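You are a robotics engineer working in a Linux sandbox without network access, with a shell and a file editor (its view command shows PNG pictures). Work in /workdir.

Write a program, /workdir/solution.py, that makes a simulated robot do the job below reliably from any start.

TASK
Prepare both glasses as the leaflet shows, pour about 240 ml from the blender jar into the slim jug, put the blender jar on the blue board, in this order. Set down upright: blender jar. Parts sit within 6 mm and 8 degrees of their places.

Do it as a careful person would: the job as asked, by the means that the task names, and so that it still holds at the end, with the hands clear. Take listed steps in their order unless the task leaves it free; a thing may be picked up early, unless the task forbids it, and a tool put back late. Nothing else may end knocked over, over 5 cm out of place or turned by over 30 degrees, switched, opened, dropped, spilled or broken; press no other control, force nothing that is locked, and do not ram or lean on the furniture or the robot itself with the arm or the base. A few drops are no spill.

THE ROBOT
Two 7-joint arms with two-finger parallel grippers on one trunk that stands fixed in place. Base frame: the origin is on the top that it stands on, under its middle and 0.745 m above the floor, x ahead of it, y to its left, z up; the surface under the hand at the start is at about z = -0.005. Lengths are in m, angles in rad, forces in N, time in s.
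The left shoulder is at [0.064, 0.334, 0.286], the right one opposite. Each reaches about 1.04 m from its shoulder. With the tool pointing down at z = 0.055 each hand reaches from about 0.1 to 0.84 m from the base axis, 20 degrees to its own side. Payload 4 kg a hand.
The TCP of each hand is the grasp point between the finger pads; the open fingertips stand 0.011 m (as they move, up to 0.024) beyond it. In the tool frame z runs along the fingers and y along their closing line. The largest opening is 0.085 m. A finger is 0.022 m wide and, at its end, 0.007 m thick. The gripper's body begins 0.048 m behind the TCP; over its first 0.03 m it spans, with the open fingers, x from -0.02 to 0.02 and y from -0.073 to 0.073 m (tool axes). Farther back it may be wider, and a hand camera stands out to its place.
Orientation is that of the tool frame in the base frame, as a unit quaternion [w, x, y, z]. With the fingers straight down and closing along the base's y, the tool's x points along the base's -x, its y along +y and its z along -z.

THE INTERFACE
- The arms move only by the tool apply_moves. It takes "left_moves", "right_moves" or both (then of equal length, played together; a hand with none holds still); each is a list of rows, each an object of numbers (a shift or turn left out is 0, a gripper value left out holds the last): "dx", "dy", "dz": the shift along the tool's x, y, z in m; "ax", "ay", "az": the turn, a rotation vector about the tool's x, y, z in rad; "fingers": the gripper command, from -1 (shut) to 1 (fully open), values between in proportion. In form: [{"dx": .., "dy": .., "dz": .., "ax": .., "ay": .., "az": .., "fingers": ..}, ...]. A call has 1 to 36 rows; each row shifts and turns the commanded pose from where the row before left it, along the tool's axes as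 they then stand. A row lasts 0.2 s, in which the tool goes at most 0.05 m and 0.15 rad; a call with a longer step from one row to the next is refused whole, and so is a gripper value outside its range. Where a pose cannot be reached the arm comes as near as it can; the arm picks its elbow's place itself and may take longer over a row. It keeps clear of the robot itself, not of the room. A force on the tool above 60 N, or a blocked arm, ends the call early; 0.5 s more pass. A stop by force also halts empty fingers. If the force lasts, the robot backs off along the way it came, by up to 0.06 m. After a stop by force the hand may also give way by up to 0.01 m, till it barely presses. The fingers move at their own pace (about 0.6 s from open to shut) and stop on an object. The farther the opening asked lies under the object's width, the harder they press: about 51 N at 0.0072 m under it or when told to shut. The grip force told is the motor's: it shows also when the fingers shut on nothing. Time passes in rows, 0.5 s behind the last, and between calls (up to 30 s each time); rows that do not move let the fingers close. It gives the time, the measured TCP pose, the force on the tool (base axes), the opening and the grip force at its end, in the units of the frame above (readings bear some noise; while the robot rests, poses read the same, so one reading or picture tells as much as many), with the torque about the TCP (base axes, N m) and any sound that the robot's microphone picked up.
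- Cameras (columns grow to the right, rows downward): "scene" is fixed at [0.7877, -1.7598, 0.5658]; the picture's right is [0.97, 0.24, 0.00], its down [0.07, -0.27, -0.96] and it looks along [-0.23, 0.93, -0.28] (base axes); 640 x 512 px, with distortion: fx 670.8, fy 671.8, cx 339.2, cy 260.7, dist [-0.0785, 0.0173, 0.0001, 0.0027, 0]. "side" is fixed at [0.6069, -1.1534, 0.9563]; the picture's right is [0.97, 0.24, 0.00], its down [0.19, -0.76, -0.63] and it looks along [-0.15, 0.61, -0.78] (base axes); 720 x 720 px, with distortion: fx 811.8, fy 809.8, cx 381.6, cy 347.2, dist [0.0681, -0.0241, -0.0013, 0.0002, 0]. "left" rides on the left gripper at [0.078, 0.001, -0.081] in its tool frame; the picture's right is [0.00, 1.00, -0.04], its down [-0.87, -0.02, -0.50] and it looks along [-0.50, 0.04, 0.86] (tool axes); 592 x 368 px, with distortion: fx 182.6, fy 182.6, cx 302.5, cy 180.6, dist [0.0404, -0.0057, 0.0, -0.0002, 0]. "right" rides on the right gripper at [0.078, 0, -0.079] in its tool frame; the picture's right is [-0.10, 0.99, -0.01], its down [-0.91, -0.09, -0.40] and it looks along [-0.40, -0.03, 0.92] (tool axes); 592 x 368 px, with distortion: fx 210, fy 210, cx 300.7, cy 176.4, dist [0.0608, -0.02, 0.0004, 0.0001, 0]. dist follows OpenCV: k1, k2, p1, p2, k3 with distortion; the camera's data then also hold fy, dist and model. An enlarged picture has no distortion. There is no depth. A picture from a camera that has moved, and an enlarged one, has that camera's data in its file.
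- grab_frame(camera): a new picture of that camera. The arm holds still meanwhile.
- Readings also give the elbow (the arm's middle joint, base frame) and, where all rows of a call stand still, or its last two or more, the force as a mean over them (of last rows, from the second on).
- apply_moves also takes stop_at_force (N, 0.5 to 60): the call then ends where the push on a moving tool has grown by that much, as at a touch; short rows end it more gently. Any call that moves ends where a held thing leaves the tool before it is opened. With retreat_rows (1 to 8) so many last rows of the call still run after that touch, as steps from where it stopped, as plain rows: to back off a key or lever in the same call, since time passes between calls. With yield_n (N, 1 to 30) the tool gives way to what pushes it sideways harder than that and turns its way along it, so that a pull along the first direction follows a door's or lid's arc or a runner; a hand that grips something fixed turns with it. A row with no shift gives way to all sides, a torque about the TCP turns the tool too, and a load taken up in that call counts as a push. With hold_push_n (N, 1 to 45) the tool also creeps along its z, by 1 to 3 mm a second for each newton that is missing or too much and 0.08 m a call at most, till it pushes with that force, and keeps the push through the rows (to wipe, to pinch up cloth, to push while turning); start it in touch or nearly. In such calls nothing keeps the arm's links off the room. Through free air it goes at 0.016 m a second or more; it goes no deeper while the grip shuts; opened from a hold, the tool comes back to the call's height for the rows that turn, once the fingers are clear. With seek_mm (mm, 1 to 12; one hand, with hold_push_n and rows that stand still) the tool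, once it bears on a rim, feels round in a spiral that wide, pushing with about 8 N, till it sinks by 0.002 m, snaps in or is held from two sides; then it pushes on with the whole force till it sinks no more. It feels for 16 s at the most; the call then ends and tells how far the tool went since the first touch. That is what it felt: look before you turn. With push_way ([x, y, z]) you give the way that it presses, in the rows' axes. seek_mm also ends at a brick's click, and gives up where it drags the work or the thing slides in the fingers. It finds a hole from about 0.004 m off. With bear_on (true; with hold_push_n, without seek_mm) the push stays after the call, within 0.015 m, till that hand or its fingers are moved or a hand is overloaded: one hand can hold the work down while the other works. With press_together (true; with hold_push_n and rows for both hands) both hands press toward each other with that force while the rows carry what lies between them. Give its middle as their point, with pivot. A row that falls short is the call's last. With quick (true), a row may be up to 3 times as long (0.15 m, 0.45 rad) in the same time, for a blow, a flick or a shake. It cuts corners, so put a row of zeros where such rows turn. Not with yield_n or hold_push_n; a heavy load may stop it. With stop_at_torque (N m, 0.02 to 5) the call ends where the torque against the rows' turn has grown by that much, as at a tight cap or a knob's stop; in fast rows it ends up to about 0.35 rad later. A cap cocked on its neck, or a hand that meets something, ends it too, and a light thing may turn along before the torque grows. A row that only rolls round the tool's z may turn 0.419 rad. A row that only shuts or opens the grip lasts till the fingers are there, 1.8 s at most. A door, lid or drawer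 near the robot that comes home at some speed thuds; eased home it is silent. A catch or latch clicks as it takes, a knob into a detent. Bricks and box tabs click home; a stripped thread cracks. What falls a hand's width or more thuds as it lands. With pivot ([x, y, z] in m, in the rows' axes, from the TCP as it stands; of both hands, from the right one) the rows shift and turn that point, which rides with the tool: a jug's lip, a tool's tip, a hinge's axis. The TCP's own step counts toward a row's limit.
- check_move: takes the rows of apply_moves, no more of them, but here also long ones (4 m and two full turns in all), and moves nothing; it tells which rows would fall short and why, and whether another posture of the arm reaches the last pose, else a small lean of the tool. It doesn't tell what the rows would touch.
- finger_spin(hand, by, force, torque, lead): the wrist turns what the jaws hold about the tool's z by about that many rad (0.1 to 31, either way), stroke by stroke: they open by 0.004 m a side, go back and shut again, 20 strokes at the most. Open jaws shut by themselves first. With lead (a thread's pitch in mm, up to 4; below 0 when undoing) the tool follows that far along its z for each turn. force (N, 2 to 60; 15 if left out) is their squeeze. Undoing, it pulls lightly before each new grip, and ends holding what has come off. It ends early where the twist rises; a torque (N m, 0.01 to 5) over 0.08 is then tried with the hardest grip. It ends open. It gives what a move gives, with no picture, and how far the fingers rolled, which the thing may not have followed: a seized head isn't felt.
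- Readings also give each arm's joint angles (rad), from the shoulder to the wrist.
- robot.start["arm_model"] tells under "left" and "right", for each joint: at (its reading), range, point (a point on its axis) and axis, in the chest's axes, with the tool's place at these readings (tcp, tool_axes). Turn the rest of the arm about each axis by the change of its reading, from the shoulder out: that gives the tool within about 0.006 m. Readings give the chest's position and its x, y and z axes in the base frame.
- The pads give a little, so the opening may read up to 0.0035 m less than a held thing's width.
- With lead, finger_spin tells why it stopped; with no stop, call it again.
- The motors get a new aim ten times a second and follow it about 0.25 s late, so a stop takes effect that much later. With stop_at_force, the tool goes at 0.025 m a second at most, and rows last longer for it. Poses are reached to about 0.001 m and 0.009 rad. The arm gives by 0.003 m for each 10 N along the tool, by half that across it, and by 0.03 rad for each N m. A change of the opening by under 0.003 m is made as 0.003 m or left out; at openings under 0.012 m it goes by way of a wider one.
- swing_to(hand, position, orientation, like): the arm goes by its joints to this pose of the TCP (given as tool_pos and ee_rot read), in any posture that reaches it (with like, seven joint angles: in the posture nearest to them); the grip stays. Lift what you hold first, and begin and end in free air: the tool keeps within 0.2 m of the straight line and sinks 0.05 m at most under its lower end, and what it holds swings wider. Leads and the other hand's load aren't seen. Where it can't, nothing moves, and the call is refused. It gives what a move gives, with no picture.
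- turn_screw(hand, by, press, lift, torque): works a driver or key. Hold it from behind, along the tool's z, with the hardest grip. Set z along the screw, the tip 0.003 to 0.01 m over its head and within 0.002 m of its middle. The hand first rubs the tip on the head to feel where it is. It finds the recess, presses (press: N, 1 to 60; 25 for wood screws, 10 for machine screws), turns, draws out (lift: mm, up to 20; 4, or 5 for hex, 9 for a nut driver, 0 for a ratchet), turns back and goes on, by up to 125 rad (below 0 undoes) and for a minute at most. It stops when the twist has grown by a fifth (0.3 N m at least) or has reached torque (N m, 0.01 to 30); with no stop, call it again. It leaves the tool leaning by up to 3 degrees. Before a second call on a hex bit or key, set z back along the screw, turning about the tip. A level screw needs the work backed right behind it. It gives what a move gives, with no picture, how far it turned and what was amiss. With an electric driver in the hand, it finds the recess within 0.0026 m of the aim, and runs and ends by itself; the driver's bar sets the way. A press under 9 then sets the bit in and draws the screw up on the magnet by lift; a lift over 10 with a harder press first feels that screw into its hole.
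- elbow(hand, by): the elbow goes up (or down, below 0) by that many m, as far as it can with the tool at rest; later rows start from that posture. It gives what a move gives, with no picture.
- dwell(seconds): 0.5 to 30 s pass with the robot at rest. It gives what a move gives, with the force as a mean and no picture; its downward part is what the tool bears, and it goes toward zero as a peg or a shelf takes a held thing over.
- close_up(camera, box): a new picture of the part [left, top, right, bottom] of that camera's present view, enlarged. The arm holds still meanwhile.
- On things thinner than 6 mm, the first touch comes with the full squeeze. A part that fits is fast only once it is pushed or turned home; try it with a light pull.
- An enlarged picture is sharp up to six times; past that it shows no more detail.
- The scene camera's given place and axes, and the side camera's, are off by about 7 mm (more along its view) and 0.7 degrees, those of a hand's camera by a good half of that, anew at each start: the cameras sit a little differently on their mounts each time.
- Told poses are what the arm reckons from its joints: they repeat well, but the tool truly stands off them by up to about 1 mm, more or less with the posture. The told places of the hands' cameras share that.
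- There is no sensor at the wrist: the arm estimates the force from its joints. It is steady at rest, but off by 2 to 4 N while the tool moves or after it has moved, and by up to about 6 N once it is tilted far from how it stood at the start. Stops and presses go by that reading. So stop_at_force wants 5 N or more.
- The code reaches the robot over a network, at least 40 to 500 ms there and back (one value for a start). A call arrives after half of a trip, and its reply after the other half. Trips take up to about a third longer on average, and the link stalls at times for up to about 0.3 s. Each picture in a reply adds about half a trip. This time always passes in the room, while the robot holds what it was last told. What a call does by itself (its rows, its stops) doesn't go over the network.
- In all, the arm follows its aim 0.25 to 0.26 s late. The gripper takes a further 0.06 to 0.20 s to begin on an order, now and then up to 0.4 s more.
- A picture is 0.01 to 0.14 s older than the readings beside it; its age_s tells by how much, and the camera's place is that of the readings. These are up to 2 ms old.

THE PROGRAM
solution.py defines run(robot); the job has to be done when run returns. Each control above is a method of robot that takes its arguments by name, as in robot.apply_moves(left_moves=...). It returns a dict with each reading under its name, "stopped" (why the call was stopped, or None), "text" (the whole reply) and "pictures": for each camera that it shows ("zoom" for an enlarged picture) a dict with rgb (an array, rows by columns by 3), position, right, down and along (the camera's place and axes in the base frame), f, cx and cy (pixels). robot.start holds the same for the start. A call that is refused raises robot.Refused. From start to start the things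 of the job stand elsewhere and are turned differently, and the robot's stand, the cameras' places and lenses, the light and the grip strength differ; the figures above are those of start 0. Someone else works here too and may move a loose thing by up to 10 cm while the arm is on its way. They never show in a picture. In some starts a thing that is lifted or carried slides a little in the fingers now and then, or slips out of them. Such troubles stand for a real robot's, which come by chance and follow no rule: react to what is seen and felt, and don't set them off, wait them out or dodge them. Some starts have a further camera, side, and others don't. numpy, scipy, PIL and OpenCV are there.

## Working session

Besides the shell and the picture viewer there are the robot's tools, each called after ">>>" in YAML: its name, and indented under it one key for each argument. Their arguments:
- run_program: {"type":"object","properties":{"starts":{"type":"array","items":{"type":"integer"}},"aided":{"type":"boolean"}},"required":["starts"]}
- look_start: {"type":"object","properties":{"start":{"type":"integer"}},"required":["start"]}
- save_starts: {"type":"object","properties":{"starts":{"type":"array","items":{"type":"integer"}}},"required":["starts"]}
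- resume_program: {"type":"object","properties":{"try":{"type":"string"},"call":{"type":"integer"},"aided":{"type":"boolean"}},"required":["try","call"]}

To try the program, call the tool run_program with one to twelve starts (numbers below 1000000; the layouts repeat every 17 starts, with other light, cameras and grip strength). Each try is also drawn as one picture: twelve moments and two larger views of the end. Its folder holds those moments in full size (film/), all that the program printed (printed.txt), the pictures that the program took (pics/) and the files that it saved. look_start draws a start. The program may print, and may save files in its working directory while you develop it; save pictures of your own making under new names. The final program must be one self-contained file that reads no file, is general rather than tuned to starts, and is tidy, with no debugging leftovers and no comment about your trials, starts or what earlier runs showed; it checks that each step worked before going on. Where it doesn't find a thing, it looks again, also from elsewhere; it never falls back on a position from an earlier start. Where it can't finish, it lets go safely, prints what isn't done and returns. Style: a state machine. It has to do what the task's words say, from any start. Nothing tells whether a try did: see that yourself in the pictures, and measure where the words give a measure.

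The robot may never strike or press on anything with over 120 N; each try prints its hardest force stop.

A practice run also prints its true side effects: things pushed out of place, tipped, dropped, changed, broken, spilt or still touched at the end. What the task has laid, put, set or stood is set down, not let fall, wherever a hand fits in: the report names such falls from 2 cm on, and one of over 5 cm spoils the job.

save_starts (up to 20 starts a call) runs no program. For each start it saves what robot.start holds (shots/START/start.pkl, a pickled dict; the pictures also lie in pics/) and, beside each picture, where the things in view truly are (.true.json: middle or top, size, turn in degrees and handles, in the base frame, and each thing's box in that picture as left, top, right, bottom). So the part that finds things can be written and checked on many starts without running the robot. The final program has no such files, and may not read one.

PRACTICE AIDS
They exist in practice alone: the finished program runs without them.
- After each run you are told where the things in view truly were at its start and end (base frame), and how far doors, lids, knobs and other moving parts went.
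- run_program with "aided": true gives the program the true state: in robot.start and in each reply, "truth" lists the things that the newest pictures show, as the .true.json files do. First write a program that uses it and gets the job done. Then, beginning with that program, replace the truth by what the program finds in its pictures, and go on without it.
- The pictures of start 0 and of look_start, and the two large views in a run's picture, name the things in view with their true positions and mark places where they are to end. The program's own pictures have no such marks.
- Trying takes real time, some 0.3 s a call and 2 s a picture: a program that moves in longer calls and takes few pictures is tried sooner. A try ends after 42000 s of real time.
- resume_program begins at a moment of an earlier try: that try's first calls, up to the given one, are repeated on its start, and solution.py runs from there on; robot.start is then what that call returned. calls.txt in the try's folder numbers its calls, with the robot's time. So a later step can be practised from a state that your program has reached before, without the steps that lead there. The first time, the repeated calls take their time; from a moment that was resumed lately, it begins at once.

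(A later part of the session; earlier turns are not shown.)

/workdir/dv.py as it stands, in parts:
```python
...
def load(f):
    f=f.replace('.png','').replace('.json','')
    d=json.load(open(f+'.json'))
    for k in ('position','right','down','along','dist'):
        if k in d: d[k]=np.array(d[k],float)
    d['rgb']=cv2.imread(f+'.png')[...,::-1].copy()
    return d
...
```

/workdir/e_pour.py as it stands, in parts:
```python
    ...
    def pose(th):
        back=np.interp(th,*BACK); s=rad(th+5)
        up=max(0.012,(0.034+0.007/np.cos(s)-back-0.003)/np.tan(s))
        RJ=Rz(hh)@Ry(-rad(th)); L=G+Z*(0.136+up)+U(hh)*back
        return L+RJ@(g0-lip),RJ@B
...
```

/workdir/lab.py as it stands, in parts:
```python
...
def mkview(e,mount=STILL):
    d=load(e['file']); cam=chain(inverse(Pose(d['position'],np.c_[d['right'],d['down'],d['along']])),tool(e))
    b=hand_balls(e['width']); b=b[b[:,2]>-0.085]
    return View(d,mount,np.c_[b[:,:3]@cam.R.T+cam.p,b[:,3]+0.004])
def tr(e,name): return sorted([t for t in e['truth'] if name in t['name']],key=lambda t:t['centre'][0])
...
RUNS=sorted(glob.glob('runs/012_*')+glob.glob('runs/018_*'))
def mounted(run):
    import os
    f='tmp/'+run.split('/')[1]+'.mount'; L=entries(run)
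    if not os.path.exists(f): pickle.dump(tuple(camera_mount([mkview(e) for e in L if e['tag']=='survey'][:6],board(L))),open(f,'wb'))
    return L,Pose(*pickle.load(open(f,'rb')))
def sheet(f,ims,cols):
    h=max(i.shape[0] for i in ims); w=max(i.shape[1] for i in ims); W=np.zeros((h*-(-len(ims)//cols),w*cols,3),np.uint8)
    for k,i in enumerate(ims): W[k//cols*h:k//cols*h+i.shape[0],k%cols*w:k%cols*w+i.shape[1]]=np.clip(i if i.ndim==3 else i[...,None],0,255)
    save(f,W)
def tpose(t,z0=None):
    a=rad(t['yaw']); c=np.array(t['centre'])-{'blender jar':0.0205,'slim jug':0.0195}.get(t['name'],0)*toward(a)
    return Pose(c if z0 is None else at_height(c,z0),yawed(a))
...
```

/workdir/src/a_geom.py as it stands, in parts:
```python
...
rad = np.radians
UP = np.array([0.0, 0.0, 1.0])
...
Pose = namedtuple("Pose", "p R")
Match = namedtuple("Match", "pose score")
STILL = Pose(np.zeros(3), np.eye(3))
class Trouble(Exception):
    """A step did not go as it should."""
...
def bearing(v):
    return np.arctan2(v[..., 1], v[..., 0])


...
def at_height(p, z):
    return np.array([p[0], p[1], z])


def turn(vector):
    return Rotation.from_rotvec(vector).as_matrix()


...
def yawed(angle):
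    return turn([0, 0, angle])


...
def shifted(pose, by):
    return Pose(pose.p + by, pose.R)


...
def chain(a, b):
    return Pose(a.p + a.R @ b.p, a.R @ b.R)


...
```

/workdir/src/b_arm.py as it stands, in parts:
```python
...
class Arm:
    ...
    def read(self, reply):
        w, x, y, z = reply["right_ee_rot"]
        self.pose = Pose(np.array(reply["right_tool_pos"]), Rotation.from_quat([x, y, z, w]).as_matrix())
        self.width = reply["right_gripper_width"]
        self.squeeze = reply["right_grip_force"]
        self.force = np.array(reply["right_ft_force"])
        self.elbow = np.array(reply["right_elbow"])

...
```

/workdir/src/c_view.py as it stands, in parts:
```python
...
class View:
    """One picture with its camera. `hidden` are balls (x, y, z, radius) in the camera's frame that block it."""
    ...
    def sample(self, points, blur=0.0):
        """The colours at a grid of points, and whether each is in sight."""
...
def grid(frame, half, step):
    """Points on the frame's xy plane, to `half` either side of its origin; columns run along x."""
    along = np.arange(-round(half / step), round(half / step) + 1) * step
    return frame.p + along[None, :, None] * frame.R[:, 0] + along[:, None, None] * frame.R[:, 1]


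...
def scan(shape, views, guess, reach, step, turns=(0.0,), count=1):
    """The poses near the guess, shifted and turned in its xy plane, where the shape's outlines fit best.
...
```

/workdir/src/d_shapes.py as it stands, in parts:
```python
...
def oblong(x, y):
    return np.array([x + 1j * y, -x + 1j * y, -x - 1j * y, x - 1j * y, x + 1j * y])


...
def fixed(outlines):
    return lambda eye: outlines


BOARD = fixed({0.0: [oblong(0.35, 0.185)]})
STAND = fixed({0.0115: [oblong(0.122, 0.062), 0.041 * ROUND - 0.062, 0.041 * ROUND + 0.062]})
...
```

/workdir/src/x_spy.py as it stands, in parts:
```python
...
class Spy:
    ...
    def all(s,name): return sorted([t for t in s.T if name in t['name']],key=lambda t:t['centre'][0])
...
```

```bash
cd /workdir && cat src/x_spy.py src/x_collect.py
```

```text
import pickle as _pickle, time as _time
class Spy:
    """dev wrapper: logs truth with each picture and reports unexplained moves"""
    def __init__(s,robot):
        s.r=robot; s.start=robot.start; s.Refused=robot.Refused; s.log=[]; s.tag=''; s.T=[]; s.t=0; s.p=np.zeros(3); s.n=0; s.last=robot.start; s.note(robot.start)
    def note(s,r):
        if 'time' in r: s.t=r['time']; s.p=np.array(r.get('right_tool_pos',s.p)); s.last=r
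        new=[t for t in r.get('truth',[]) if 'size' in t]
        for name in set(t['name'] for t in new):
            A=[t for t in s.T if t['name']==name]; B=[t for t in new if t['name']==name]
            pairs=sorted((np.linalg.norm(np.subtract(a['centre'],b['centre'])),i,j) for i,a in enumerate(A) for j,b in enumerate(B))
            ua=set();ub=set()
            for d,i,j in pairs:
                if i in ua or j in ub or (d>0.01 and ('sweet' in name or len(A)<len(B))): continue
                ua.add(i);ub.add(j)
                if d>0.008 and np.linalg.norm(s.p-B[j]['centre'])>0.11: print('!!MOVED',s.n,s.t,name,A[i]['centre'],A[i]['yaw'],'->',B[j]['centre'],B[j]['yaw'],B[j]['tilt'],'hand',s.p)
                A[i].update(B[j])
            s.T+=[dict(b) for j,b in enumerate(B) if j not in ub]
    def __getattr__(s,name):
        def call(**kw):
            r=getattr(s.r,name)(**kw); s.n+=1; s.note(r)
            if r['stopped'] and 'as much as was asked' not in r['stopped']: print('!!STOP',s.n,s.t,r['stopped'][:110])
            for l in r['text'].split('\n'):
                if 'sound' in l or 'heard' in l or 'thud' in l: print('!!SOUND',s.n,s.t,l)
            if r['pictures']: s.log.append(dict(tag=s.tag,n=s.n,kw=kw,truth=[dict(t) for t in s.T],pos=s.last['right_tool_pos'],rot=s.last['right_ee_rot'],width=s.last['right_gripper_width'],joints=s.last['right_joint angles']))
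            return r
        return call
    def all(s,name): return sorted([t for t in s.T if name in t['name']],key=lambda t:t['centre'][0])
    def near(s,name,p): return min(s.all(name),key=lambda t:np.linalg.norm(t['centre']-p),default=None)
    def dump(s): _pickle.dump(s.log,open('log.pkl','wb'))

def run(robot):
    spy=Spy(robot)
    try: work(spy)
    except Trouble as e: print('TROUBLE',spy.tag,e)
    finally: spy.dump(); print(' '*2600)
def work(robot):
    np.set_printoptions(suppress=True,precision=4)
    arm=Arm(robot); pic=robot.start['pictures']['right']
    cam=chain(inverse(arm.pose),Pose(pic['position'],np.c_[pic['right'],pic['down'],pic['along']]))
    b=robot.all('blue board')[0]; z0=b['foot_top_z'][1]; by=rad(b['yaw']); B=at_height(b['centre'],z0); H=z0+0.2
    def look_pose(c,heading,h,tilt=17,roll=0):
        R=yawed(heading)@FINGERS_DOWN@turn([rad(roll),rad(tilt),0]); return Pose(at_height(c,z0+h)-R@cam.p,R)
    def over(c,h):
        C=[(look_pose(c,arm.home_heading(c)+rad(d),h,t),t,d) for d in (0,-40,40,-80,80) for t in (22,14,6)]
        return max(C,key=lambda x:min(arm.ease(x[0]),0.25)+x[1]*0.002-abs(x[2])*0.0005)[0]
    def shot(tag,c=None,half=None):
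        robot.tag=tag
        if tag.split()[0] in ('over','stand','ice','lime'):
            j=robot.last['right_joint angles']; n=robot.n; arm.raise_elbow()
            if robot.n>n: print('elbow',j,robot.last['right_joint angles']); arm.wait(0.5)
        if c is None: return robot.grab_frame(camera='right')
        C=chain(arm.pose,cam); q=C.R.T@(c-C.p); u=pic['cx']+pic['f']*q[0]/q[2]; v=pic['cy']+pic['f']*q[1]/q[2]; h=half*pic['f']/q[2]
        return robot.close_up(camera='right',box=[int(max(0,u-h)),int(max(0,v-h)),int(min(592,u+h)),int(min(368,v+h))])
    def rel(tag,name,ref,yaw=0):
        t=robot.near(name,ref); print(tag,robot.n,robot.t,name,((np.array(t['centre'])-ref)@yawed(yaw)*1000).round(1),'yaw',round(wrap(t['yaw']-np.degrees(yaw),180)),'tilt',t['tilt'],'w',arm.width,arm.squeeze,'F',arm.force,'err',((arm.pose.p-arm.aim.p)*1000).round(1))
    for k,(x,y,h,hd,tilt,roll) in enumerate([(0,0,0.40,0,17,0),(-0.17,0.0,0.34,-90,25,0),(0.12,-0.10,0.32,-100,0,0),(0.2,0.02,0.33,-20,40,0),(0.12,0.06,0.34,85,15,0),(-0.10,-0.08,0.31,100,45,0)]):
        pose=look_pose(B+yawed(by)@[x,y,0],by+np.pi+rad(hd),h,tilt,roll)
        if k==0: arm.swing(pose)
        arm.move(pose,rest=3); shot('survey'); print('ease %.2f'%arm.ease(pose),robot.last['right_joint angles'])
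    for name,half in (('teak',0.14),('saucer',0.065),('juice glass',0.055),('ice cube',0.05),('lime',0.06),('blender',0.09),('slim',0.08)):
        for t in robot.all(name)[:1 if name=='lime' else 2]:
            c=np.array(t['centre']) if name!='lime' else np.mean([t['centre'] for t in robot.all(name)],0)
            arm.move(over(c,0.30),rest=3); shot('over '+name,at_height(c,t['foot_top_z'][1]),half)
    def best(cands): return max(cands,key=lambda c:min(map(arm.ease,c)))
    def seats():
        s=robot.all('teak')[0]; return [at_height(s['centre'],z0+0.012)+k*0.062*toward(rad(s['yaw'])) for k in (-1,1)],rad(s['yaw'])
    for i,t in enumerate(robot.all('saucer')):
        c=at_height(t['centre'],z0); seat=seats()[0][i]; out=by-rad((35,60)[i])
        def G(c,s):
            R=yawed(out)@pitched(rad(37))@yawed(s*np.pi/2)@FINGERS_DOWN; return Pose(c+toward(out)*0.0405+UP*0.006-R[:,2]*fingertip(0.004),R)
        g,q=best([(G(c,s),G(seat,s)) for s in (-1,1)])
        arm.travel(backed(g,0.035),H,width=0.018,rest=2); shot('pre saucer'); print('short',arm.feel(g,10)); arm.jaws(0); rel('grip','saucer',c,out)
        arm.move(shifted(g,UP*0.04),rest=2); shot('held saucer'); rel('lift','saucer',c+UP*0.04,out)
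        arm.travel(shifted(q,UP*0.015),q.p[2]+0.03,rest=2); shot('above saucer'); print('short',arm.feel(shifted(q,-UP*0.003),6,0.002)); rel('down','saucer',seat,out)
        arm.jaws(0.015); arm.move(backed(arm.aim,0.035)); rel('left','saucer',seat,out)
    arm.travel(over(np.mean(seats()[0],0),0.3),H,width=WIDEST,rest=3); shot('stand saucers',np.mean(seats()[0],0),0.14)
    for i,t in enumerate(robot.all('juice glass')):
        c=at_height(t['centre'],z0); seat=at_height(robot.near('saucer',seats()[0][i])['centre'],z0+0.016)
        R=yawed(seats()[1]+np.pi)@FINGERS_DOWN@pitched(rad(12*i)); g=Pose(c+UP*0.06,R); q=Pose(seat+UP*0.06,R)
        arm.travel(shifted(g,UP*0.045),H,width=WIDEST,rest=2); shot('pre glass'); print('short',arm.feel(g,10)); arm.jaws(0.064); rel('grip','juice glass',c)
        arm.move(shifted(g,UP*0.06),rest=2); shot('held glass'); rel('lift','juice glass',c+UP*0.06)
        arm.travel(shifted(q,UP*0.025),q.p[2]+0.045,rest=2); print('short',arm.feel(shifted(q,-UP*0.004),6,0.002)); rel('down','juice glass',seat)
        arm.jaws(WIDEST); arm.move(shifted(arm.aim,UP*0.05)); rel('left','juice glass',seat)
    arm.travel(over(np.mean(seats()[0],0),0.3),H,width=WIDEST,rest=3); shot('stand glasses',np.mean(seats()[0],0),0.14)
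    for i,t in enumerate(robot.all('ice cube')):
        c=np.array(t['centre']); rim=at_height(robot.near('juice glass',seats()[0][i])['centre'],z0+0.095); sy=seats()[1]
        cube=Pose(c,yawed(rad(t['yaw']))); drop=Pose(rim+yawed(sy)@[0.003,-0.0005,-0.030],yawed(sy)@pitched(rad(4)))
        holds=[Pose(np.array([-0.003,0,fingertip(0.033)-0.001]),pitched(rad(-4))@yawed(k*np.pi)@FINGERS_DOWN) for k in (0,1)]
        g,q=best([(chain(cube,h),chain(drop,h)) for h in holds]); print('ease',arm.ease(g),arm.ease(q))
        arm.travel(shifted(g,UP*0.03),H,width=0.046,rest=2); shot('pre ice'); arm.feel(g,10); arm.jaws(0.026); rel('grip','ice cube',c)
        arm.travel(shifted(q,UP*0.065),q.p[2]+0.075,rest=2); shot('above ice',q.p+UP*0.042,0.035); print('short',arm.feel(q,6)); rel('down','ice cube',rim,sy)
        arm.jaws(0.038); arm.jaws(0.026); arm.move(shifted(arm.aim,UP*0.06),step=0.015)
        arm.travel(over(rim,0.28),H-0.05,width=WIDEST,rest=3); shot('ice in',rim-UP*0.03,0.045); rel('LEFT','ice cube',rim,sy); rel('left','juice glass',rim,sy)
        g=Pose(rim-UP*0.016,yawed(sy+np.pi)@FINGERS_DOWN@pitched(rad(20))); print('ease',arm.ease(g))
        arm.travel(shifted(g,UP*0.045),0); arm.feel(g,10); arm.jaws(0.064); rel('regrip','ice cube',rim,sy)
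        up=shifted(g,UP*0.007); arm.move(up,step=0.003,rest=2); P=rim-UP*0.06
        def off(): return (np.array(robot.near('ice cube',rim)['centre'])-robot.near('juice glass',rim)['centre'])*[1,1,0]
        shot('rock',P+UP*0.01,0.04)
        aim=-0.008*unit(off()+[1e-4,0,0]); th=3.0; rec=[]
        for n in range(24):
            o=off()
            if apart(o,aim)<0.002:
                shot('rock',P+UP*0.01,0.04)
                if not aim.any(): break
                aim=np.zeros(3)
            T=turn(np.cross(UP,unit(aim-o))*rad(th)); arm.follow([Pose(P+T@(up.p-P),T@up.R),up],rest=1)
            d=(off()-o)@unit(aim-o); rec.append('%.1f:%.0f(%.0f)'%(th,d*1000,apart(off(),aim)*1000))
            th+=0.4 if d<0.0006 else 0.15 if d<0.0015 else -0.2 if d>0.004 else 0
        print('ROCK',*rec)
        arm.feel(shifted(g,-UP*0.003),6,0.002); arm.jaws(WIDEST); arm.move(shifted(arm.aim,UP*0.05)); rel('ROCKED','ice cube',rim,sy); rel('left','juice glass',rim,sy)
        arm.travel(over(rim,0.28),H-0.05,width=WIDEST,rest=3); shot('ice in',rim-UP*0.03,0.045)
    for i,t in enumerate(robot.all('lime')):
        c=np.array(t['centre']); sy=seats()[1]+rad((150,30)[i]); goal=at_height(robot.near('juice glass',seats()[0][i])['centre'],z0+0.091)+0.035*toward(sy)
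        off=UP*(0.007+fingertip(0.006))
        g,=best([(Pose(c+off,yawed(rad(t['yaw'])+k*np.pi)@FINGERS_DOWN),) for k in (0,1)])
        q,=best([(Pose(goal+off,yawed(sy+k*np.pi)@FINGERS_DOWN),) for k in (0,1)])
        arm.travel(shifted(g,UP*0.03),H,width=0.025,rest=2); shot('pre lime'); print('short',arm.feel(g,10)); arm.jaws(0.003); rel('grip','lime',c)
        arm.move(shifted(g,UP*0.03),step=0.006,rest=2); shot('held lime'); rel('lift','lime',c+UP*0.03)
        arm.travel(shifted(q,UP*0.035),H,rest=2); shot('above lime'); print('short',arm.feel(shifted(q,-UP*0.001),6,0.002)); rel('down','lime',goal,sy)
        arm.jaws(0.02); arm.move(shifted(arm.aim,UP*0.04)); rel('left','lime',goal,sy)
        arm.travel(over(seats()[0][i],0.28),H-0.05,width=WIDEST,rest=3); shot('lime on',seats()[0][i]+UP*0.08,0.065)
    for i in (0,1): rel('END','ice cube',seats()[0][i],seats()[1])
    print('DONE')
```

```bash
cd /workdir && cat dv.py && cat > t3.py <<'E'
exec(open('lab.py').read())
import json,os
for n in list(range(17)):
    s=pickle.load(open(f'shots/{n}/start.pkl','rb'))
    T={}
    for f in glob.glob(f'shots/{n}/pics/*.true.json'):
        d=json.load(open(f))
        for t in (d if isinstance(d,list) else d.get('things',d.get('truth',[]))): T.setdefault(t['name'],[]).append((f.split('_')[-1].split('.')[0],t))
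    print(n,list(s['pictures']),[(c,t.get('box')) for k in T if 'leaf' in k for c,t in T[k]])
E
python t3.py
```

```text
import json,cv2,numpy as np,glob,os
np.set_printoptions(suppress=True,precision=4,linewidth=170)
def load(f):
    f=f.replace('.png','').replace('.json','')
    d=json.load(open(f+'.json'))
    for k in ('position','right','down','along','dist'):
        if k in d: d[k]=np.array(d[k],float)
    d['rgb']=cv2.imread(f+'.png')[...,::-1].copy()
    return d
def save(f,rgb): cv2.imwrite(f,np.ascontiguousarray(rgb[...,::-1]) if rgb.ndim==3 else rgb)
0 ['scene', 'right', 'left', 'side'] [('side', [405, 91, 726, 431]), ('scene', [347, 189, 533, 355]), ('right', [310, 152, 521, 358]), ('left', [162, 93, 294, 263])]
1 ['scene', 'right', 'left', 'side'] []
2 ['scene', 'right', 'left', 'side'] []
3 ['scene', 'right', 'left', 'side'] [('side', [423, 112, 691, 442]), ('scene', [302, 142, 509, 316]), ('right', [273, 122, 509, 343]), ('left', [118, 86, 303, 326])]
4 ['scene', 'right', 'left', 'side'] []
5 ['scene', 'right', 'left', 'side'] []
6 ['scene', 'right', 'left', 'side'] []
7 ['scene', 'right', 'left', 'side'] [('side', [398, 142, 663, 458]), ('scene', [317, 187, 484, 346]), ('right', [285, 197, 495, 384]), ('left', [139, 139, 324, 345])]
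8 ['scene', 'right', 'left', 'side'] []
9 ['scene', 'right', 'left', 'side'] []
10 ['scene', 'right', 'left', 'side'] []
11 ['scene', 'right', 'left', 'side'] [('side', [423, 169, 714, 505]), ('scene', [373, 172, 574, 377]), ('right', [246, 204, 393, 372]), ('left', [139, 113, 282, 325])]
12 ['scene', 'right', 'left', 'side'] []
13 ['scene', 'right', 'left', 'side'] []
14 ['scene', 'right', 'left', 'side'] [('side', [418, 104, 725, 481]), ('scene', [311, 137, 485, 292]), ('right', [264, 128, 568, 364]), ('left', [111, 127, 285, 319])]
15 ['scene', 'right', 'left', 'side'] []
16 ['scene', 'right', 'left', 'side'] []
```

```bash
cd /workdir && cat > t3.py <<'E'
exec(open('lab.py').read())
TR=pickle.load(open('tmp/truths.pkl','rb'))
for n in range(17):
    print(n,sorted(set(t['name'] for t in TR[n])-{'blue board','ice cube','slim jug','blender jar','juice glass'}))
ims=[]
for n in range(17):
    s=pickle.load(open(f'shots/{n}/start.pkl','rb'))
    b=[t for t in TR[n] if t['name']=='blue board'][0]; B=Pose(at_height(b['centre'],b['foot_top_z'][1]),yawed(rad(b['yaw'])))
    v=View(s['pictures']['scene'])
    fr=chain(B,Pose(np.array([-0.07,0.27,0.13]),turn([rad(68),0,0])))
    rgb,_=v.sample(grid(fr,0.27,0.0013)); ims.append(rgb[::-1][80:340])
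sheet('tmp/leaf.png',ims,4)
E
python t3.py
```

```text
0 ['basket', 'big ice cube', 'juice leaflet', 'lime wheel', 'small steel cup', 'steel glass saucer', 'teak glass stand']
1 ['basket', 'big ice cube', 'lime wheel', 'small steel cup', 'steel glass saucer', 'teak glass stand']
2 ['basket', 'big ice cube', 'lime wheel', 'small steel cup', 'steel glass saucer', 'teak glass stand']
3 ['basket', 'big ice cube', 'juice leaflet', 'lime wheel', 'small steel cup', 'steel glass saucer', 'teak glass stand']
4 ['basket', 'big ice cube', 'lime wheel', 'oval ice dish', 'small steel cup', 'steel glass saucer', 'teak glass stand']
5 ['basket', 'big ice cube', 'lime wheel', 'small steel cup', 'steel glass saucer', 'teak glass stand']
6 ['basket', 'big ice cube', 'lime wheel', 'small steel cup', 'steel glass saucer', 'teak glass stand']
7 ['basket', 'big ice cube', 'juice leaflet', 'lime wheel', 'small steel cup', 'steel glass saucer', 'teak glass stand']
8 ['basket', 'big ice cube', 'lime wheel', 'small steel cup', 'steel glass saucer', 'teak glass stand']
9 ['basket', 'big ice cube', 'lime wheel', 'steel glass saucer', 'teak glass stand']
10 ['basket', 'big ice cube', 'lime wheel', 'small steel cup', 'steel glass saucer', 'teak glass stand']
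11 ['basket', 'big ice cube', 'juice leaflet', 'lime wheel', 'small steel cup', 'steel glass saucer', 'teak glass stand']
12 ['basket', 'big ice cube', 'lime wheel', 'oval ice dish', 'small steel cup', 'steel glass saucer', 'teak glass stand']
13 ['big ice cube', 'lime wheel', 'oval ice dish', 'steel glass saucer', 'teak glass stand']
14 ['big ice cube', 'juice leaflet', 'lime wheel', 'small steel cup', 'steel glass saucer', 'teak glass stand']
15 ['big ice cube', 'lime wheel', 'steel glass saucer', 'teak glass stand']
16 ['basket', 'big ice cube', 'lime wheel', 'small steel cup', 'steel glass saucer', 'teak glass stand']
```

View /workdir/tmp/leaf.png

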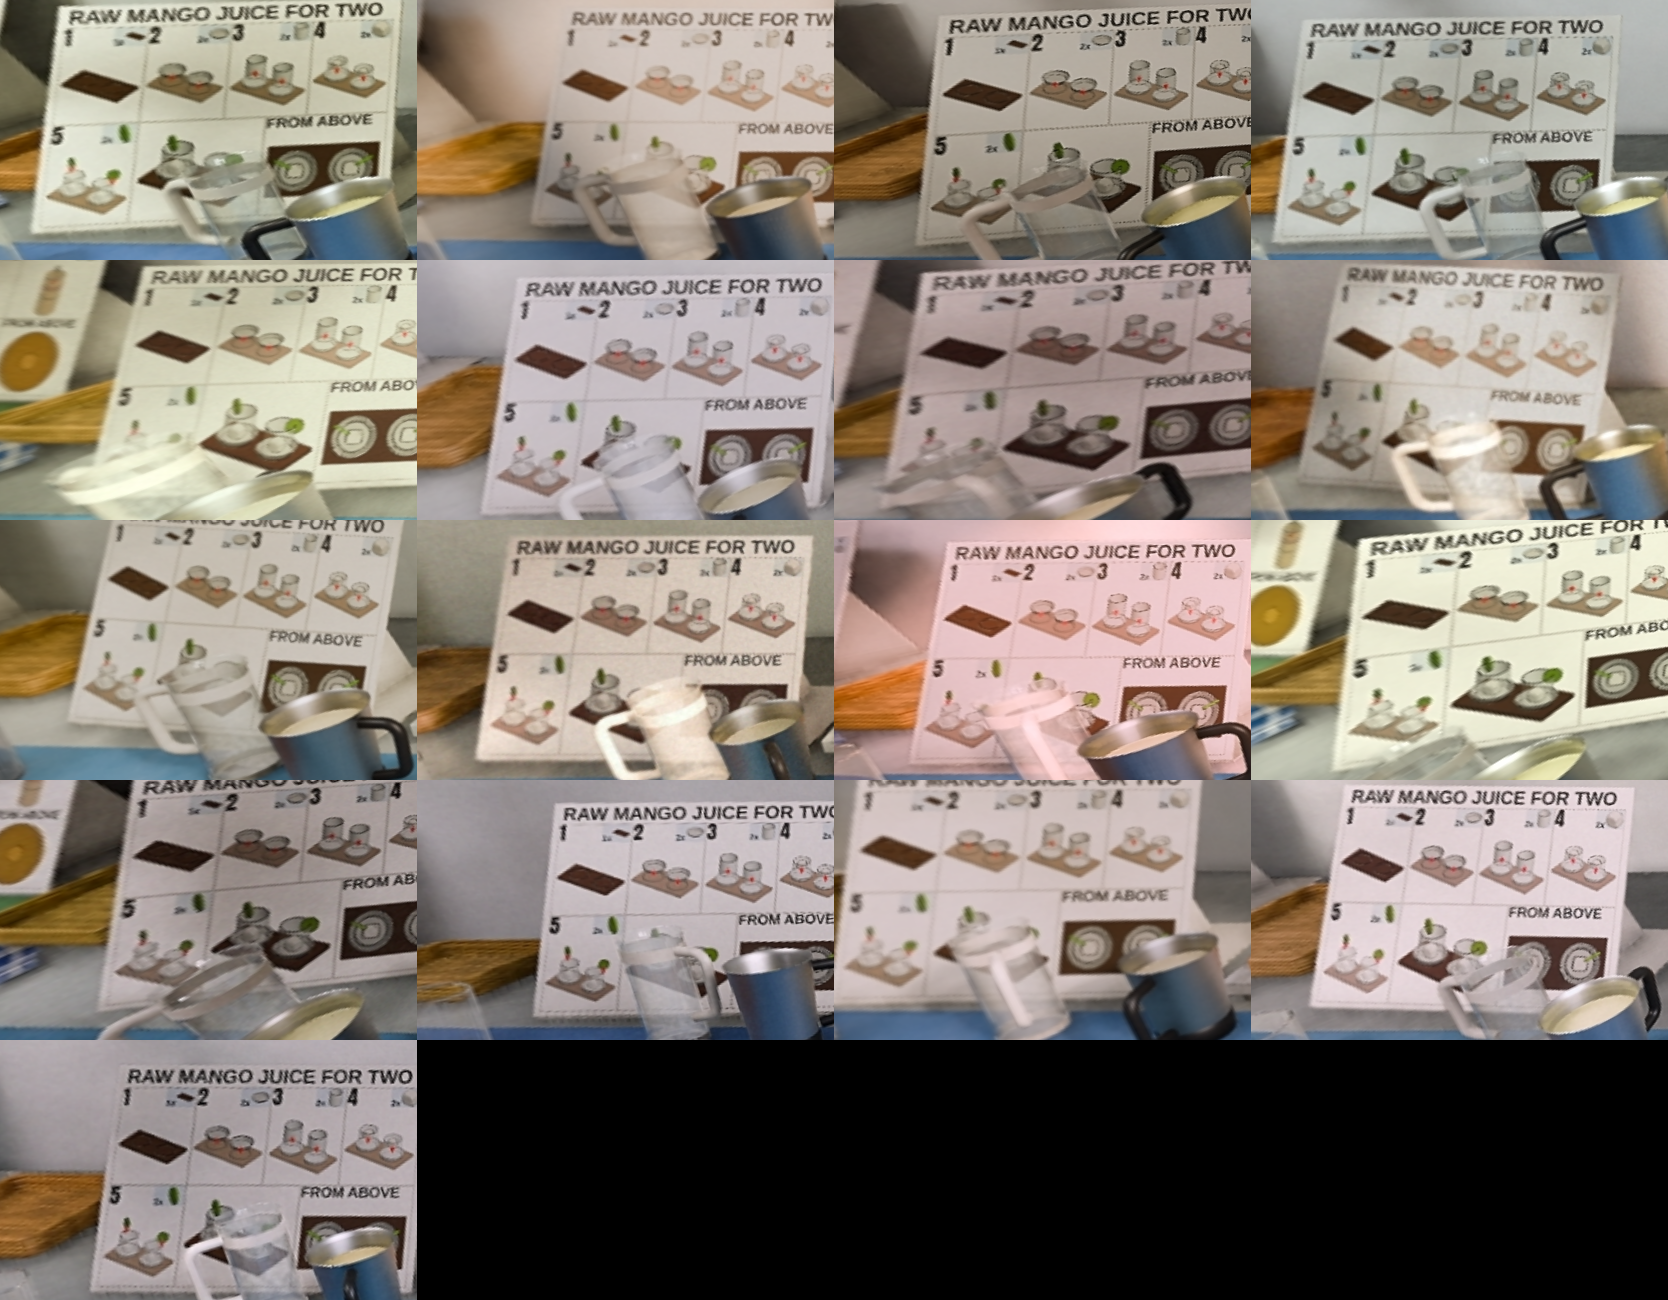

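```bash
cd /workdir && cat > t4.py <<'E'
exec(open('lab.py').read())
import json
S=[int(f.split('/')[1]) for f in glob.glob('shots/*/start.pkl')]; S.sort()
def truth(n):
    T=[]
    for f in glob.glob(f'shots/{n}/pics/*.true.json'):
        d=json.load(open(f)); T+=(d if isinstance(d,list) else d.get('things',d.get('truth',[])))
    return T
if __name__=='__main__':
  ims=[]
  for n in [1,4,7,9,10,17,21,936]:
    s=pickle.load(open(f'shots/{n}/start.pkl','rb'))
    for c in ('scene','right','left'):
        v=View(s['pictures'][c]); rgb,cl=v.sample(grid(Pose(np.array([0.45,-0.45,0.007]),np.eye(3)),0.65,0.005)); ims.append((rgb*cl[...,None])[::-1])
  sheet('tmp/b.png',ims,6)
E
python t4.py
```

```text
(no output)
```

View /workdir/tmp/b.png

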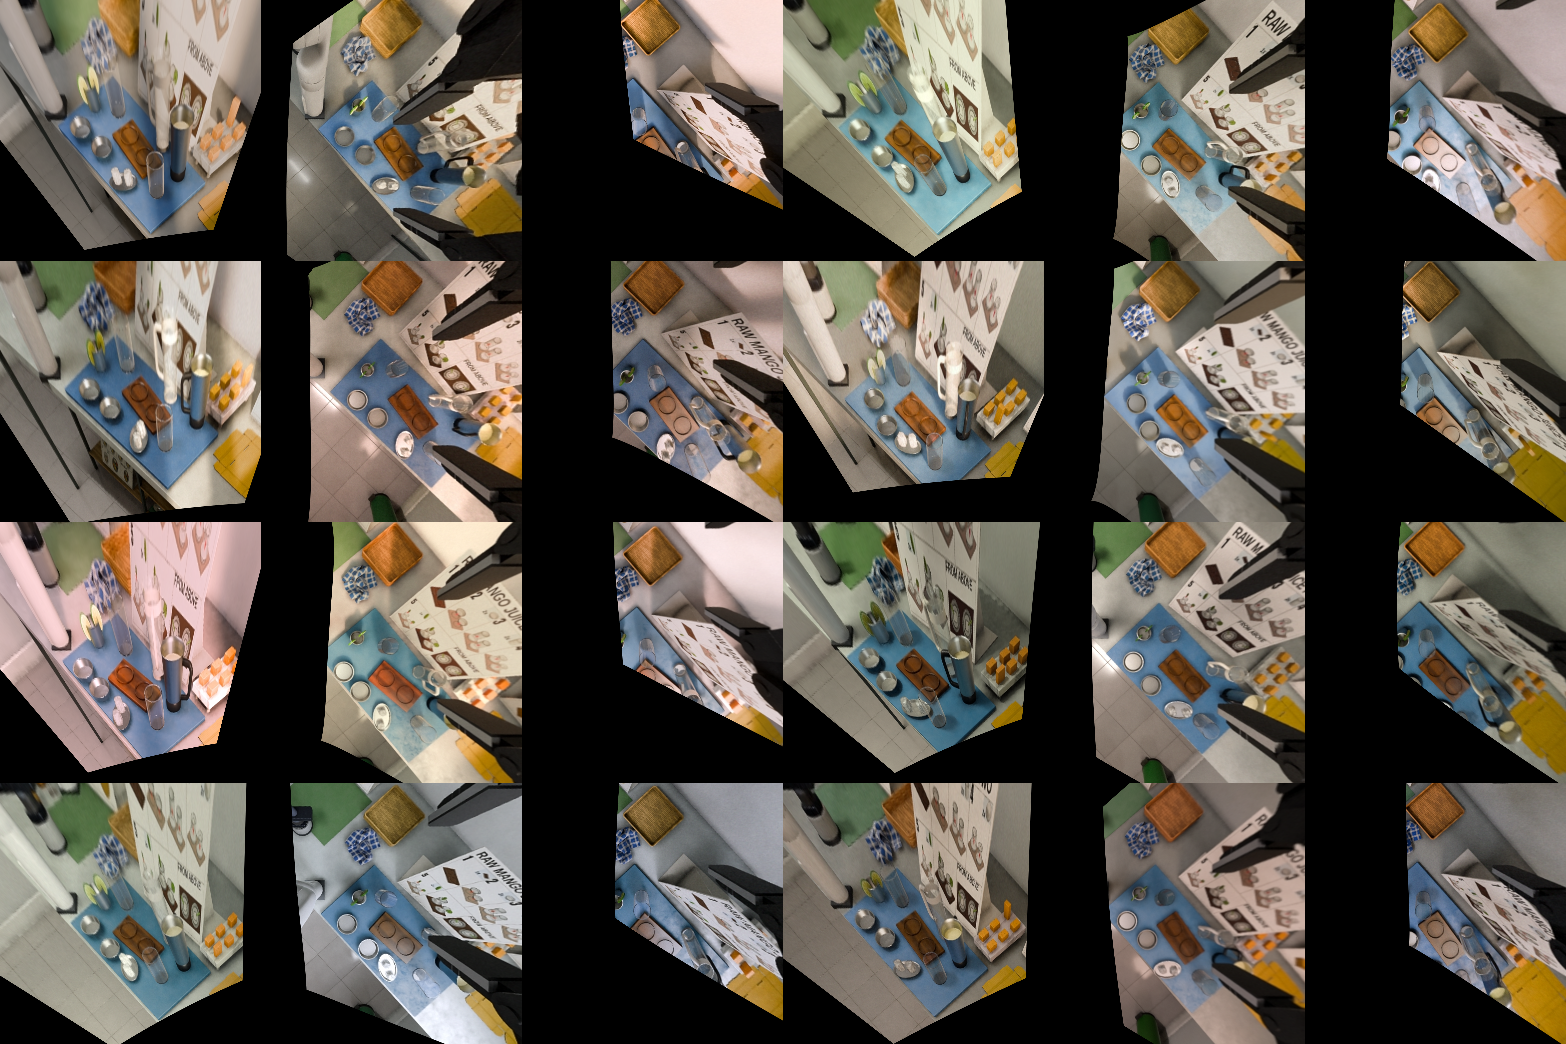

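```bash
cd /workdir && cat > src/e_find.py <<'E'


# ---------------------------------------------------------------- finding them

def blue_board(views):
    """Roughly where the board lies: the oblong that covers the most blue. Its y points away from the first view."""
    frame, step = Pose(np.array([0.4, 0.0, BOARD_THICKNESS / 2]), np.eye(3)), 0.008
    plane = grid(frame, 1.4, step)
    blue = np.zeros(plane.shape[:2], np.float32)
    for view in views:
        rgb, clear = view.sample(plane)
        tint = np.log((rgb[..., 2] + 15) / (rgb[..., 0] + 15))
        blue = np.maximum(blue, clear * np.clip((tint - np.median(tint[clear > 0.5]) - 0.2) / 0.2, 0, 1))
    fits = []
    for angle in rad(np.arange(0, 180, 2)):
        local = grid(STILL, 0.42, step) @ yawed(angle)
        cover = cv2.filter2D(blue, -1, np.float32((np.abs(local[..., :2]) < BOARD_HALF).all(2)))
        fits.append(Match(Pose(plane.reshape(-1, 3)[cover.argmax()], yawed(angle)), cover.max() * step ** 2))
    board, area = max(fits, key=lambda fit: fit.score)
    if area < np.prod(BOARD_HALF):
        raise Trouble("the blue board is not in sight")
    return board if board.R[:, 1] @ (board.p - views[0].pose.p) > 0 else Pose(board.p, board.R @ yawed(np.pi))
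E
python - <<'E'
import re
p='/workdir/src/d_shapes.py'; s=open(p).read()
s=s.replace("BOARD = fixed({0.0: [oblong(0.35, 0.185)]})","BOARD_HALF, BOARD_THICKNESS = (0.35, 0.185), 0.012\nBOARD = fixed({0.0: [oblong(*BOARD_HALF)]})")
open(p,'w').write(s)
E
cat > t5.py <<'E'
__name__='x'
exec(open('t4.py').read())
sz={}
for n in S:
    s=pickle.load(open(f'shots/{n}/start.pkl','rb')); T=truth(n)
    for t in T:
        if 'size' in t: sz.setdefault(t['name'],set()).add(tuple(t['size']))
    b=[t for t in T if t['name']=='blue board'][0]; t0=time.time()
    B=blue_board([View(s['pictures'][c]) for c in ('scene','right')])
    print(n,list(s['pictures']),((B.p-b['centre'])@B.R*1000).round(),round(np.degrees(bearing(B.R[:,0]))-b['yaw'],1),b['foot_top_z'],round(time.time()-t0,2),s['right_tool_pos'],s['left_tool_pos'])
for k in sz: print(k,sorted(sz[k])[:3],sorted(sz[k])[-1],len(sz[k]))
E
python t5.py
```

```text
0 ['scene', 'right', 'left', 'side'] [7. 3. 5.] 0.0 [-0.005, 0.007] 0.36 [0.297, -0.455, 0.491] [0.4565, -0.0574, 0.3931]
1 ['scene', 'right', 'left', 'side'] [ 2.  4. 10.] -0.0 [-0.01, 0.002] 0.35 [0.1639, -0.659, 0.3885] [0.4585, -0.0327, 0.3882]
2 ['scene', 'right', 'left', 'side'] [ 2. -8.  7.] 0.0 [-0.007, 0.005] 0.35 [0.1641, -0.6583, 0.4452] [0.4583, -0.0361, 0.3912]
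3 ['scene', 'right', 'left', 'side'] [ 9. -5.  8.] -1.0 [-0.008, 0.004] 0.35 [0.3127, -0.4442, 0.4777] [0.4595, -0.0119, 0.3903]
4 ['scene', 'right', 'left', 'side'] [ 7. -2.  8.] -1.0 [-0.008, 0.004] 0.36 [0.392, -0.4986, 0.3898] [0.4567, -0.0529, 0.3902]
5 ['scene', 'right', 'left', 'side'] [  5. -19.   6.] -0.0 [-0.006, 0.006] 0.35 [0.3276, -0.4333, 0.4578] [0.3763, -0.008, 0.4397]
6 ['scene', 'right', 'left', 'side'] [14. -8.  9.] 1.0 [-0.009, 0.003] 0.36 [0.3116, -0.4455, 0.4352] [0.4549, -0.067, 0.414]
7 ['scene', 'right', 'left', 'side'] [-9. -7.  5.] 0.0 [-0.005, 0.007] 0.36 [0.316, -0.4425, 0.4637] [0.4543, -0.0734, 0.3926]
8 ['scene', 'right', 'left', 'side'] [-15.   8.   4.] 1.0 [-0.004, 0.008] 0.38 [0.3172, -0.4415, 0.472] [0.3744, -0.0382, 0.4624]
9 ['scene', 'right', 'left', 'side'] [ -2. -10.   7.] -0.0 [-0.007, 0.005] 0.37 [0.2721, -0.371, 0.4989] [0.4601, -0.0113, 0.4262]
10 ['scene', 'right', 'left', 'side'] [12. -1.  2.] -0.0 [-0.002, 0.01] 0.37 [0.3317, -0.4303, 0.4544] [0.4578, -0.0393, 0.3962]
11 ['scene', 'right', 'left', 'side'] [ 9. -1.  0.] -1.0 [0.0, 0.012] 0.37 [0.2476, -0.2835, 0.473] [0.4568, -0.0549, 0.398]
12 ['scene', 'right', 'left', 'side'] [14.  7.  3.] -1.0 [-0.003, 0.009] 0.38 [0.3369, -0.4262, 0.425] [0.3722, -0.0557, 0.4625]
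13 ['scene', 'right', 'left', 'side'] [ 8. -8.  5.] -1.0 [-0.005, 0.007] 0.37 [0.1701, -0.6623, 0.3931] [0.3751, -0.0281, 0.4442]
14 ['scene', 'right', 'left', 'side'] [-46.  14.   3.] 1.0 [-0.003, 0.009] 0.36 [0.4112, -0.4442, 0.3952] [0.3723, -0.0538, 0.4635]
15 ['scene', 'right', 'left', 'side'] [-1.  1. 10.] 1.0 [-0.01, 0.002] 0.36 [0.2619, -0.2692, 0.4902] [0.3749, -0.0329, 0.4505]
16 ['scene', 'right', 'left', 'side'] [  5. -15.   2.] 0.0 [-0.002, 0.01] 0.37 [0.3283, -0.4329, 0.4655] [0.4569, -0.0522, 0.4204]
17 ['scene', 'right', 'left', 'side'] [ 1. -3.  5.] 0.0 [-0.005, 0.007] 0.36 [0.3, -0.4526, 0.4786] [0.4593, -0.0192, 0.3932]
18 ['scene', 'right', 'left', 'side'] [ 14. -18.  10.] -0.0 [-0.01, 0.002] 0.36 [0.3283, -0.4326, 0.4505] [0.37, -0.0663, 0.3877]
19 ['scene', 'right', 'left', 'side'] [-10.   3.   7.] 0.0 [-0.007, 0.005] 0.36 [0.2967, -0.4549, 0.4428] [0.3702, -0.0669, 0.3914]
20 ['scene', 'right', 'left', 'side'] [8. 6. 8.] 1.0 [-0.008, 0.004] 0.36 [0.3149, -0.3352, 0.423] [0.456, -0.0594, 0.3897]
21 ['scene', 'right', 'left', 'side'] [ 7. -2.  8.] -1.0 [-0.008, 0.004] 0.35 [0.2596, -0.2723, 0.4967] [0.4602, -0.0057, 0.3904]
22 ['scene', 'right', 'left', 'side'] [-2. -2.  6.] 2.0 [-0.006, 0.006] 0.36 [0.3195, -0.4397, 0.4419] [0.4538, -0.0726, 0.3927]
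23 ['scene', 'right', 'left', 'side'] [-3. -2.  9.] 1.0 [-0.009, 0.003] 0.35 [0.3812, -0.4359, 0.4447] [0.3692, -0.072, 0.3891]
24 ['scene', 'right', 'left', 'side'] [-14.  -1.   5.] 0.0 [-0.005, 0.007] 0.35 [0.2416, -0.2884, 0.4836] [0.3689, -0.074, 0.3921]
25 ['scene', 'right', 'left', 'side'] [-3. -2.  4.] -1.0 [-0.004, 0.008] 0.35 [0.3463, -0.419, 0.4241] [0.3729, -0.0482, 0.4771]
26 ['scene', 'right', 'left', 'side'] [-15.  11.   7.] -2.0 [-0.007, 0.005] 0.36 [0.2789, -0.3658, 0.4771] [0.4552, -0.0648, 0.391]
936 ['scene', 'right', 'left', 'side'] [ 8. -2. 10.] -0.0 [-0.01, 0.002] 0.36 [0.3211, -0.4385, 0.4416] [0.4593, -0.0179, 0.388]
1027 ['scene', 'right', 'left', 'side'] [-2. 10.  5.] 2.0 [-0.005, 0.007] 0.36 [0.3308, -0.43, 0.437] [0.4573, -0.0471, 0.3927]
2028 ['scene', 'right', 'left', 'side'] [-3.  9.  6.] -0.0 [-0.006, 0.006] 0.36 [0.313, -0.4443, 0.4128] [0.4589, -0.03, 0.3925]
9135 ['scene', 'right', 'left', 'side'] [-3. -2.  9.] 1.0 [-0.009, 0.003] 0.36 [0.256, -0.2749, 0.4773] [0.4594, -0.0224, 0.3892]
30029 ['scene', 'right', 'left', 'side'] [-14.  -1.   5.] 0.0 [-0.005, 0.007] 0.35 [0.2788, -0.3655, 0.4768] [0.4588, -0.0347, 0.3928]
40030 ['scene', 'right', 'left', 'side'] [2. 6. 3.] -1.0 [-0.003, 0.009] 0.37 [0.3965, -0.503, 0.3947] [0.4566, -0.0541, 0.3944]
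81234 ['scene', 'right', 'left', 'side'] [-3. -2.  4.] -0.0 [-0.004, 0.008] 0.37 [0.2469, -0.2834, 0.4923] [0.4553, -0.0641, 0.3936]
500031 ['scene', 'right', 'left', 'side'] [-4.  3.  2.] 2.0 [-0.002, 0.01] 0.36 [0.3006, -0.4528, 0.4704] [0.4564, -0.0526, 0.3959]
600032 ['scene', 'right', 'left', 'side'] [-10.  -3.   5.] 0.0 [-0.005, 0.007] 0.36 [0.3145, -0.443, 0.4503] [0.3755, -0.0278, 0.4704]
700033 ['scene', 'right', 'left', 'side'] [ 3. -7.  5.] 0.0 [-0.005, 0.007] 0.37 [0.3051, -0.4498, 0.4255] [0.4571, -0.049, 0.4208]
teak glass stand [(0.25, 0.125, 0.016)] (0.25, 0.125, 0.016) 1
steel glass saucer [(0.1, 0.1, 0.018)] (0.1, 0.1, 0.018) 1
juice glass [(0.073, 0.072, 0.079)] (0.073, 0.072, 0.079) 1
big ice cube [(0.038, 0.034, 0.03)] (0.038, 0.034, 0.03) 1
lime wheel [(0.044, 0.006, 0.044)] (0.044, 0.006, 0.044) 1
blender jar [(0.131, 0.09, 0.113)] (0.131, 0.09, 0.113) 1
slim jug [(0.107, 0.068, 0.136)] (0.107, 0.068, 0.136) 1
blue board [(0.7, 0.37, 0.012)] (0.7, 0.37, 0.012) 1
basket [(0.215, 0.215, 0.03)] (0.215, 0.215, 0.03) 1
juice leaflet [(0.42, 0.193, 0.265)] (0.42, 0.193, 0.265) 1
small steel cup [(0.058, 0.058, 0.039), (0.059, 0.059, 0.039), (0.06, 0.06, 0.04)] (0.066, 0.066, 0.04) 12
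oval ice dish [(0.139, 0.085, 0.012)] (0.139, 0.085, 0.012) 1
```

```bash
cd /workdir && cat > t6.py <<'E'
exec(open('lab.py').read())
def level(shape,views,pose,span=0.018,step=0.003,res=0.001):
    zs=np.arange(-span,span+1e-6,step)
    sc=np.array([scan(shape,views,shifted(pose,UP*z),0.006,res)[0].score for z in zs])
    w=np.maximum(sc-0.7*sc.max(),0); return np.average(zs,weights=w),sc.max()
for run in RUNS:
    L,m=mounted(run); V=[mkview(e,m) for e in L if e['tag']=='survey'][:8]; B=board(L); z0=B.p[2]
    t0=time.time(); g=chain(B,Pose(np.array([0.03,-0.02,0.006]),yawed(0.03)))
    f=scan(BOARD,V,g,0.07,0.003,rad(np.arange(-5,5.1,0.5)))[0]; t1=time.time()
    out=[]
    for name,shape in (('teak',STAND),('saucer',SAUCER),('juice glass',GLASS),('blender',JAR)):
        for t in tr(L[0],name):
            z,s=level(shape,V,tpose(t,z0+0.0013)); out.append('%s %.1f(%.2f)'%(name[:4],z*1000+1.3,s))
    print(run[5:],len(V),((f.pose.p-B.p)@B.R*1000).round(),'%.1f %.2f'%(np.degrees(bearing((B.R.T@f.pose.R)[:,0])),f.score),'%.1fs'%(t1-t0),*out,'%.1fs'%(time.time()-t1))
E
python t6.py
```

```text
012_start1 6 [-3.  2.  6.] -0.4 0.76 0.2s teak -1.7(1.08) sauc -1.4(1.22) sauc -2.0(1.33) juic -0.5(0.92) juic 1.7(0.94) blen -1.3(0.91) 3.0s
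012_start11 6 [-5. -4.  6.] -0.4 0.91 0.2s teak -0.7(1.09) sauc -2.0(1.26) sauc -1.3(1.43) juic -0.9(0.96) juic -0.9(0.95) blen -0.9(1.06) 2.8s
012_start5 6 [-5. -4.  6.] 0.0 0.92 0.2s teak -0.5(1.10) sauc -0.2(1.19) sauc 0.1(1.27) juic 0.8(0.91) juic 0.2(0.90) blen -0.4(1.06) 2.8s
012_start9 6 [-5.  3.  6.] 0.6 0.82 0.2s teak -2.7(1.16) sauc -2.7(1.16) sauc -1.9(1.28) juic -1.5(0.94) juic 0.1(0.91) blen -1.7(0.97) 2.8s
018_start0 6 [-1.  3.  6.] 0.4 0.81 0.2s teak -0.0(1.06) sauc 0.1(1.10) sauc -0.2(1.36) juic -0.1(0.89) juic -0.1(0.91) blen -1.6(1.22) 2.8s
018_start13 6 [-5.  2.  6.] 0.3 0.77 0.2s teak -0.7(1.15) sauc 0.5(1.27) sauc -0.5(1.46) juic 0.1(0.94) juic 0.3(1.00) blen -1.5(1.07) 2.8s
018_start22 6 [-0. -4.  6.] 0.1 0.75 0.2s teak 0.3(1.07) sauc 0.5(1.21) sauc 0.8(1.38) juic 0.5(0.83) juic 1.7(0.87) blen -0.3(1.09) 2.9s
018_start3 6 [ 2. -2.  6.] 0.7 0.75 0.2s teak -0.1(1.09) sauc -0.3(1.22) sauc -0.5(1.39) juic 0.3(0.94) juic 1.7(0.97) blen -1.8(1.01) 2.8s
018_start7 6 [-6. -1.  6.] 0.3 0.84 0.2s teak -2.1(1.09) sauc -1.6(1.14) sauc -1.9(1.34) juic -0.6(0.82) juic -2.2(0.92) blen -3.6(0.98) 2.7s
```

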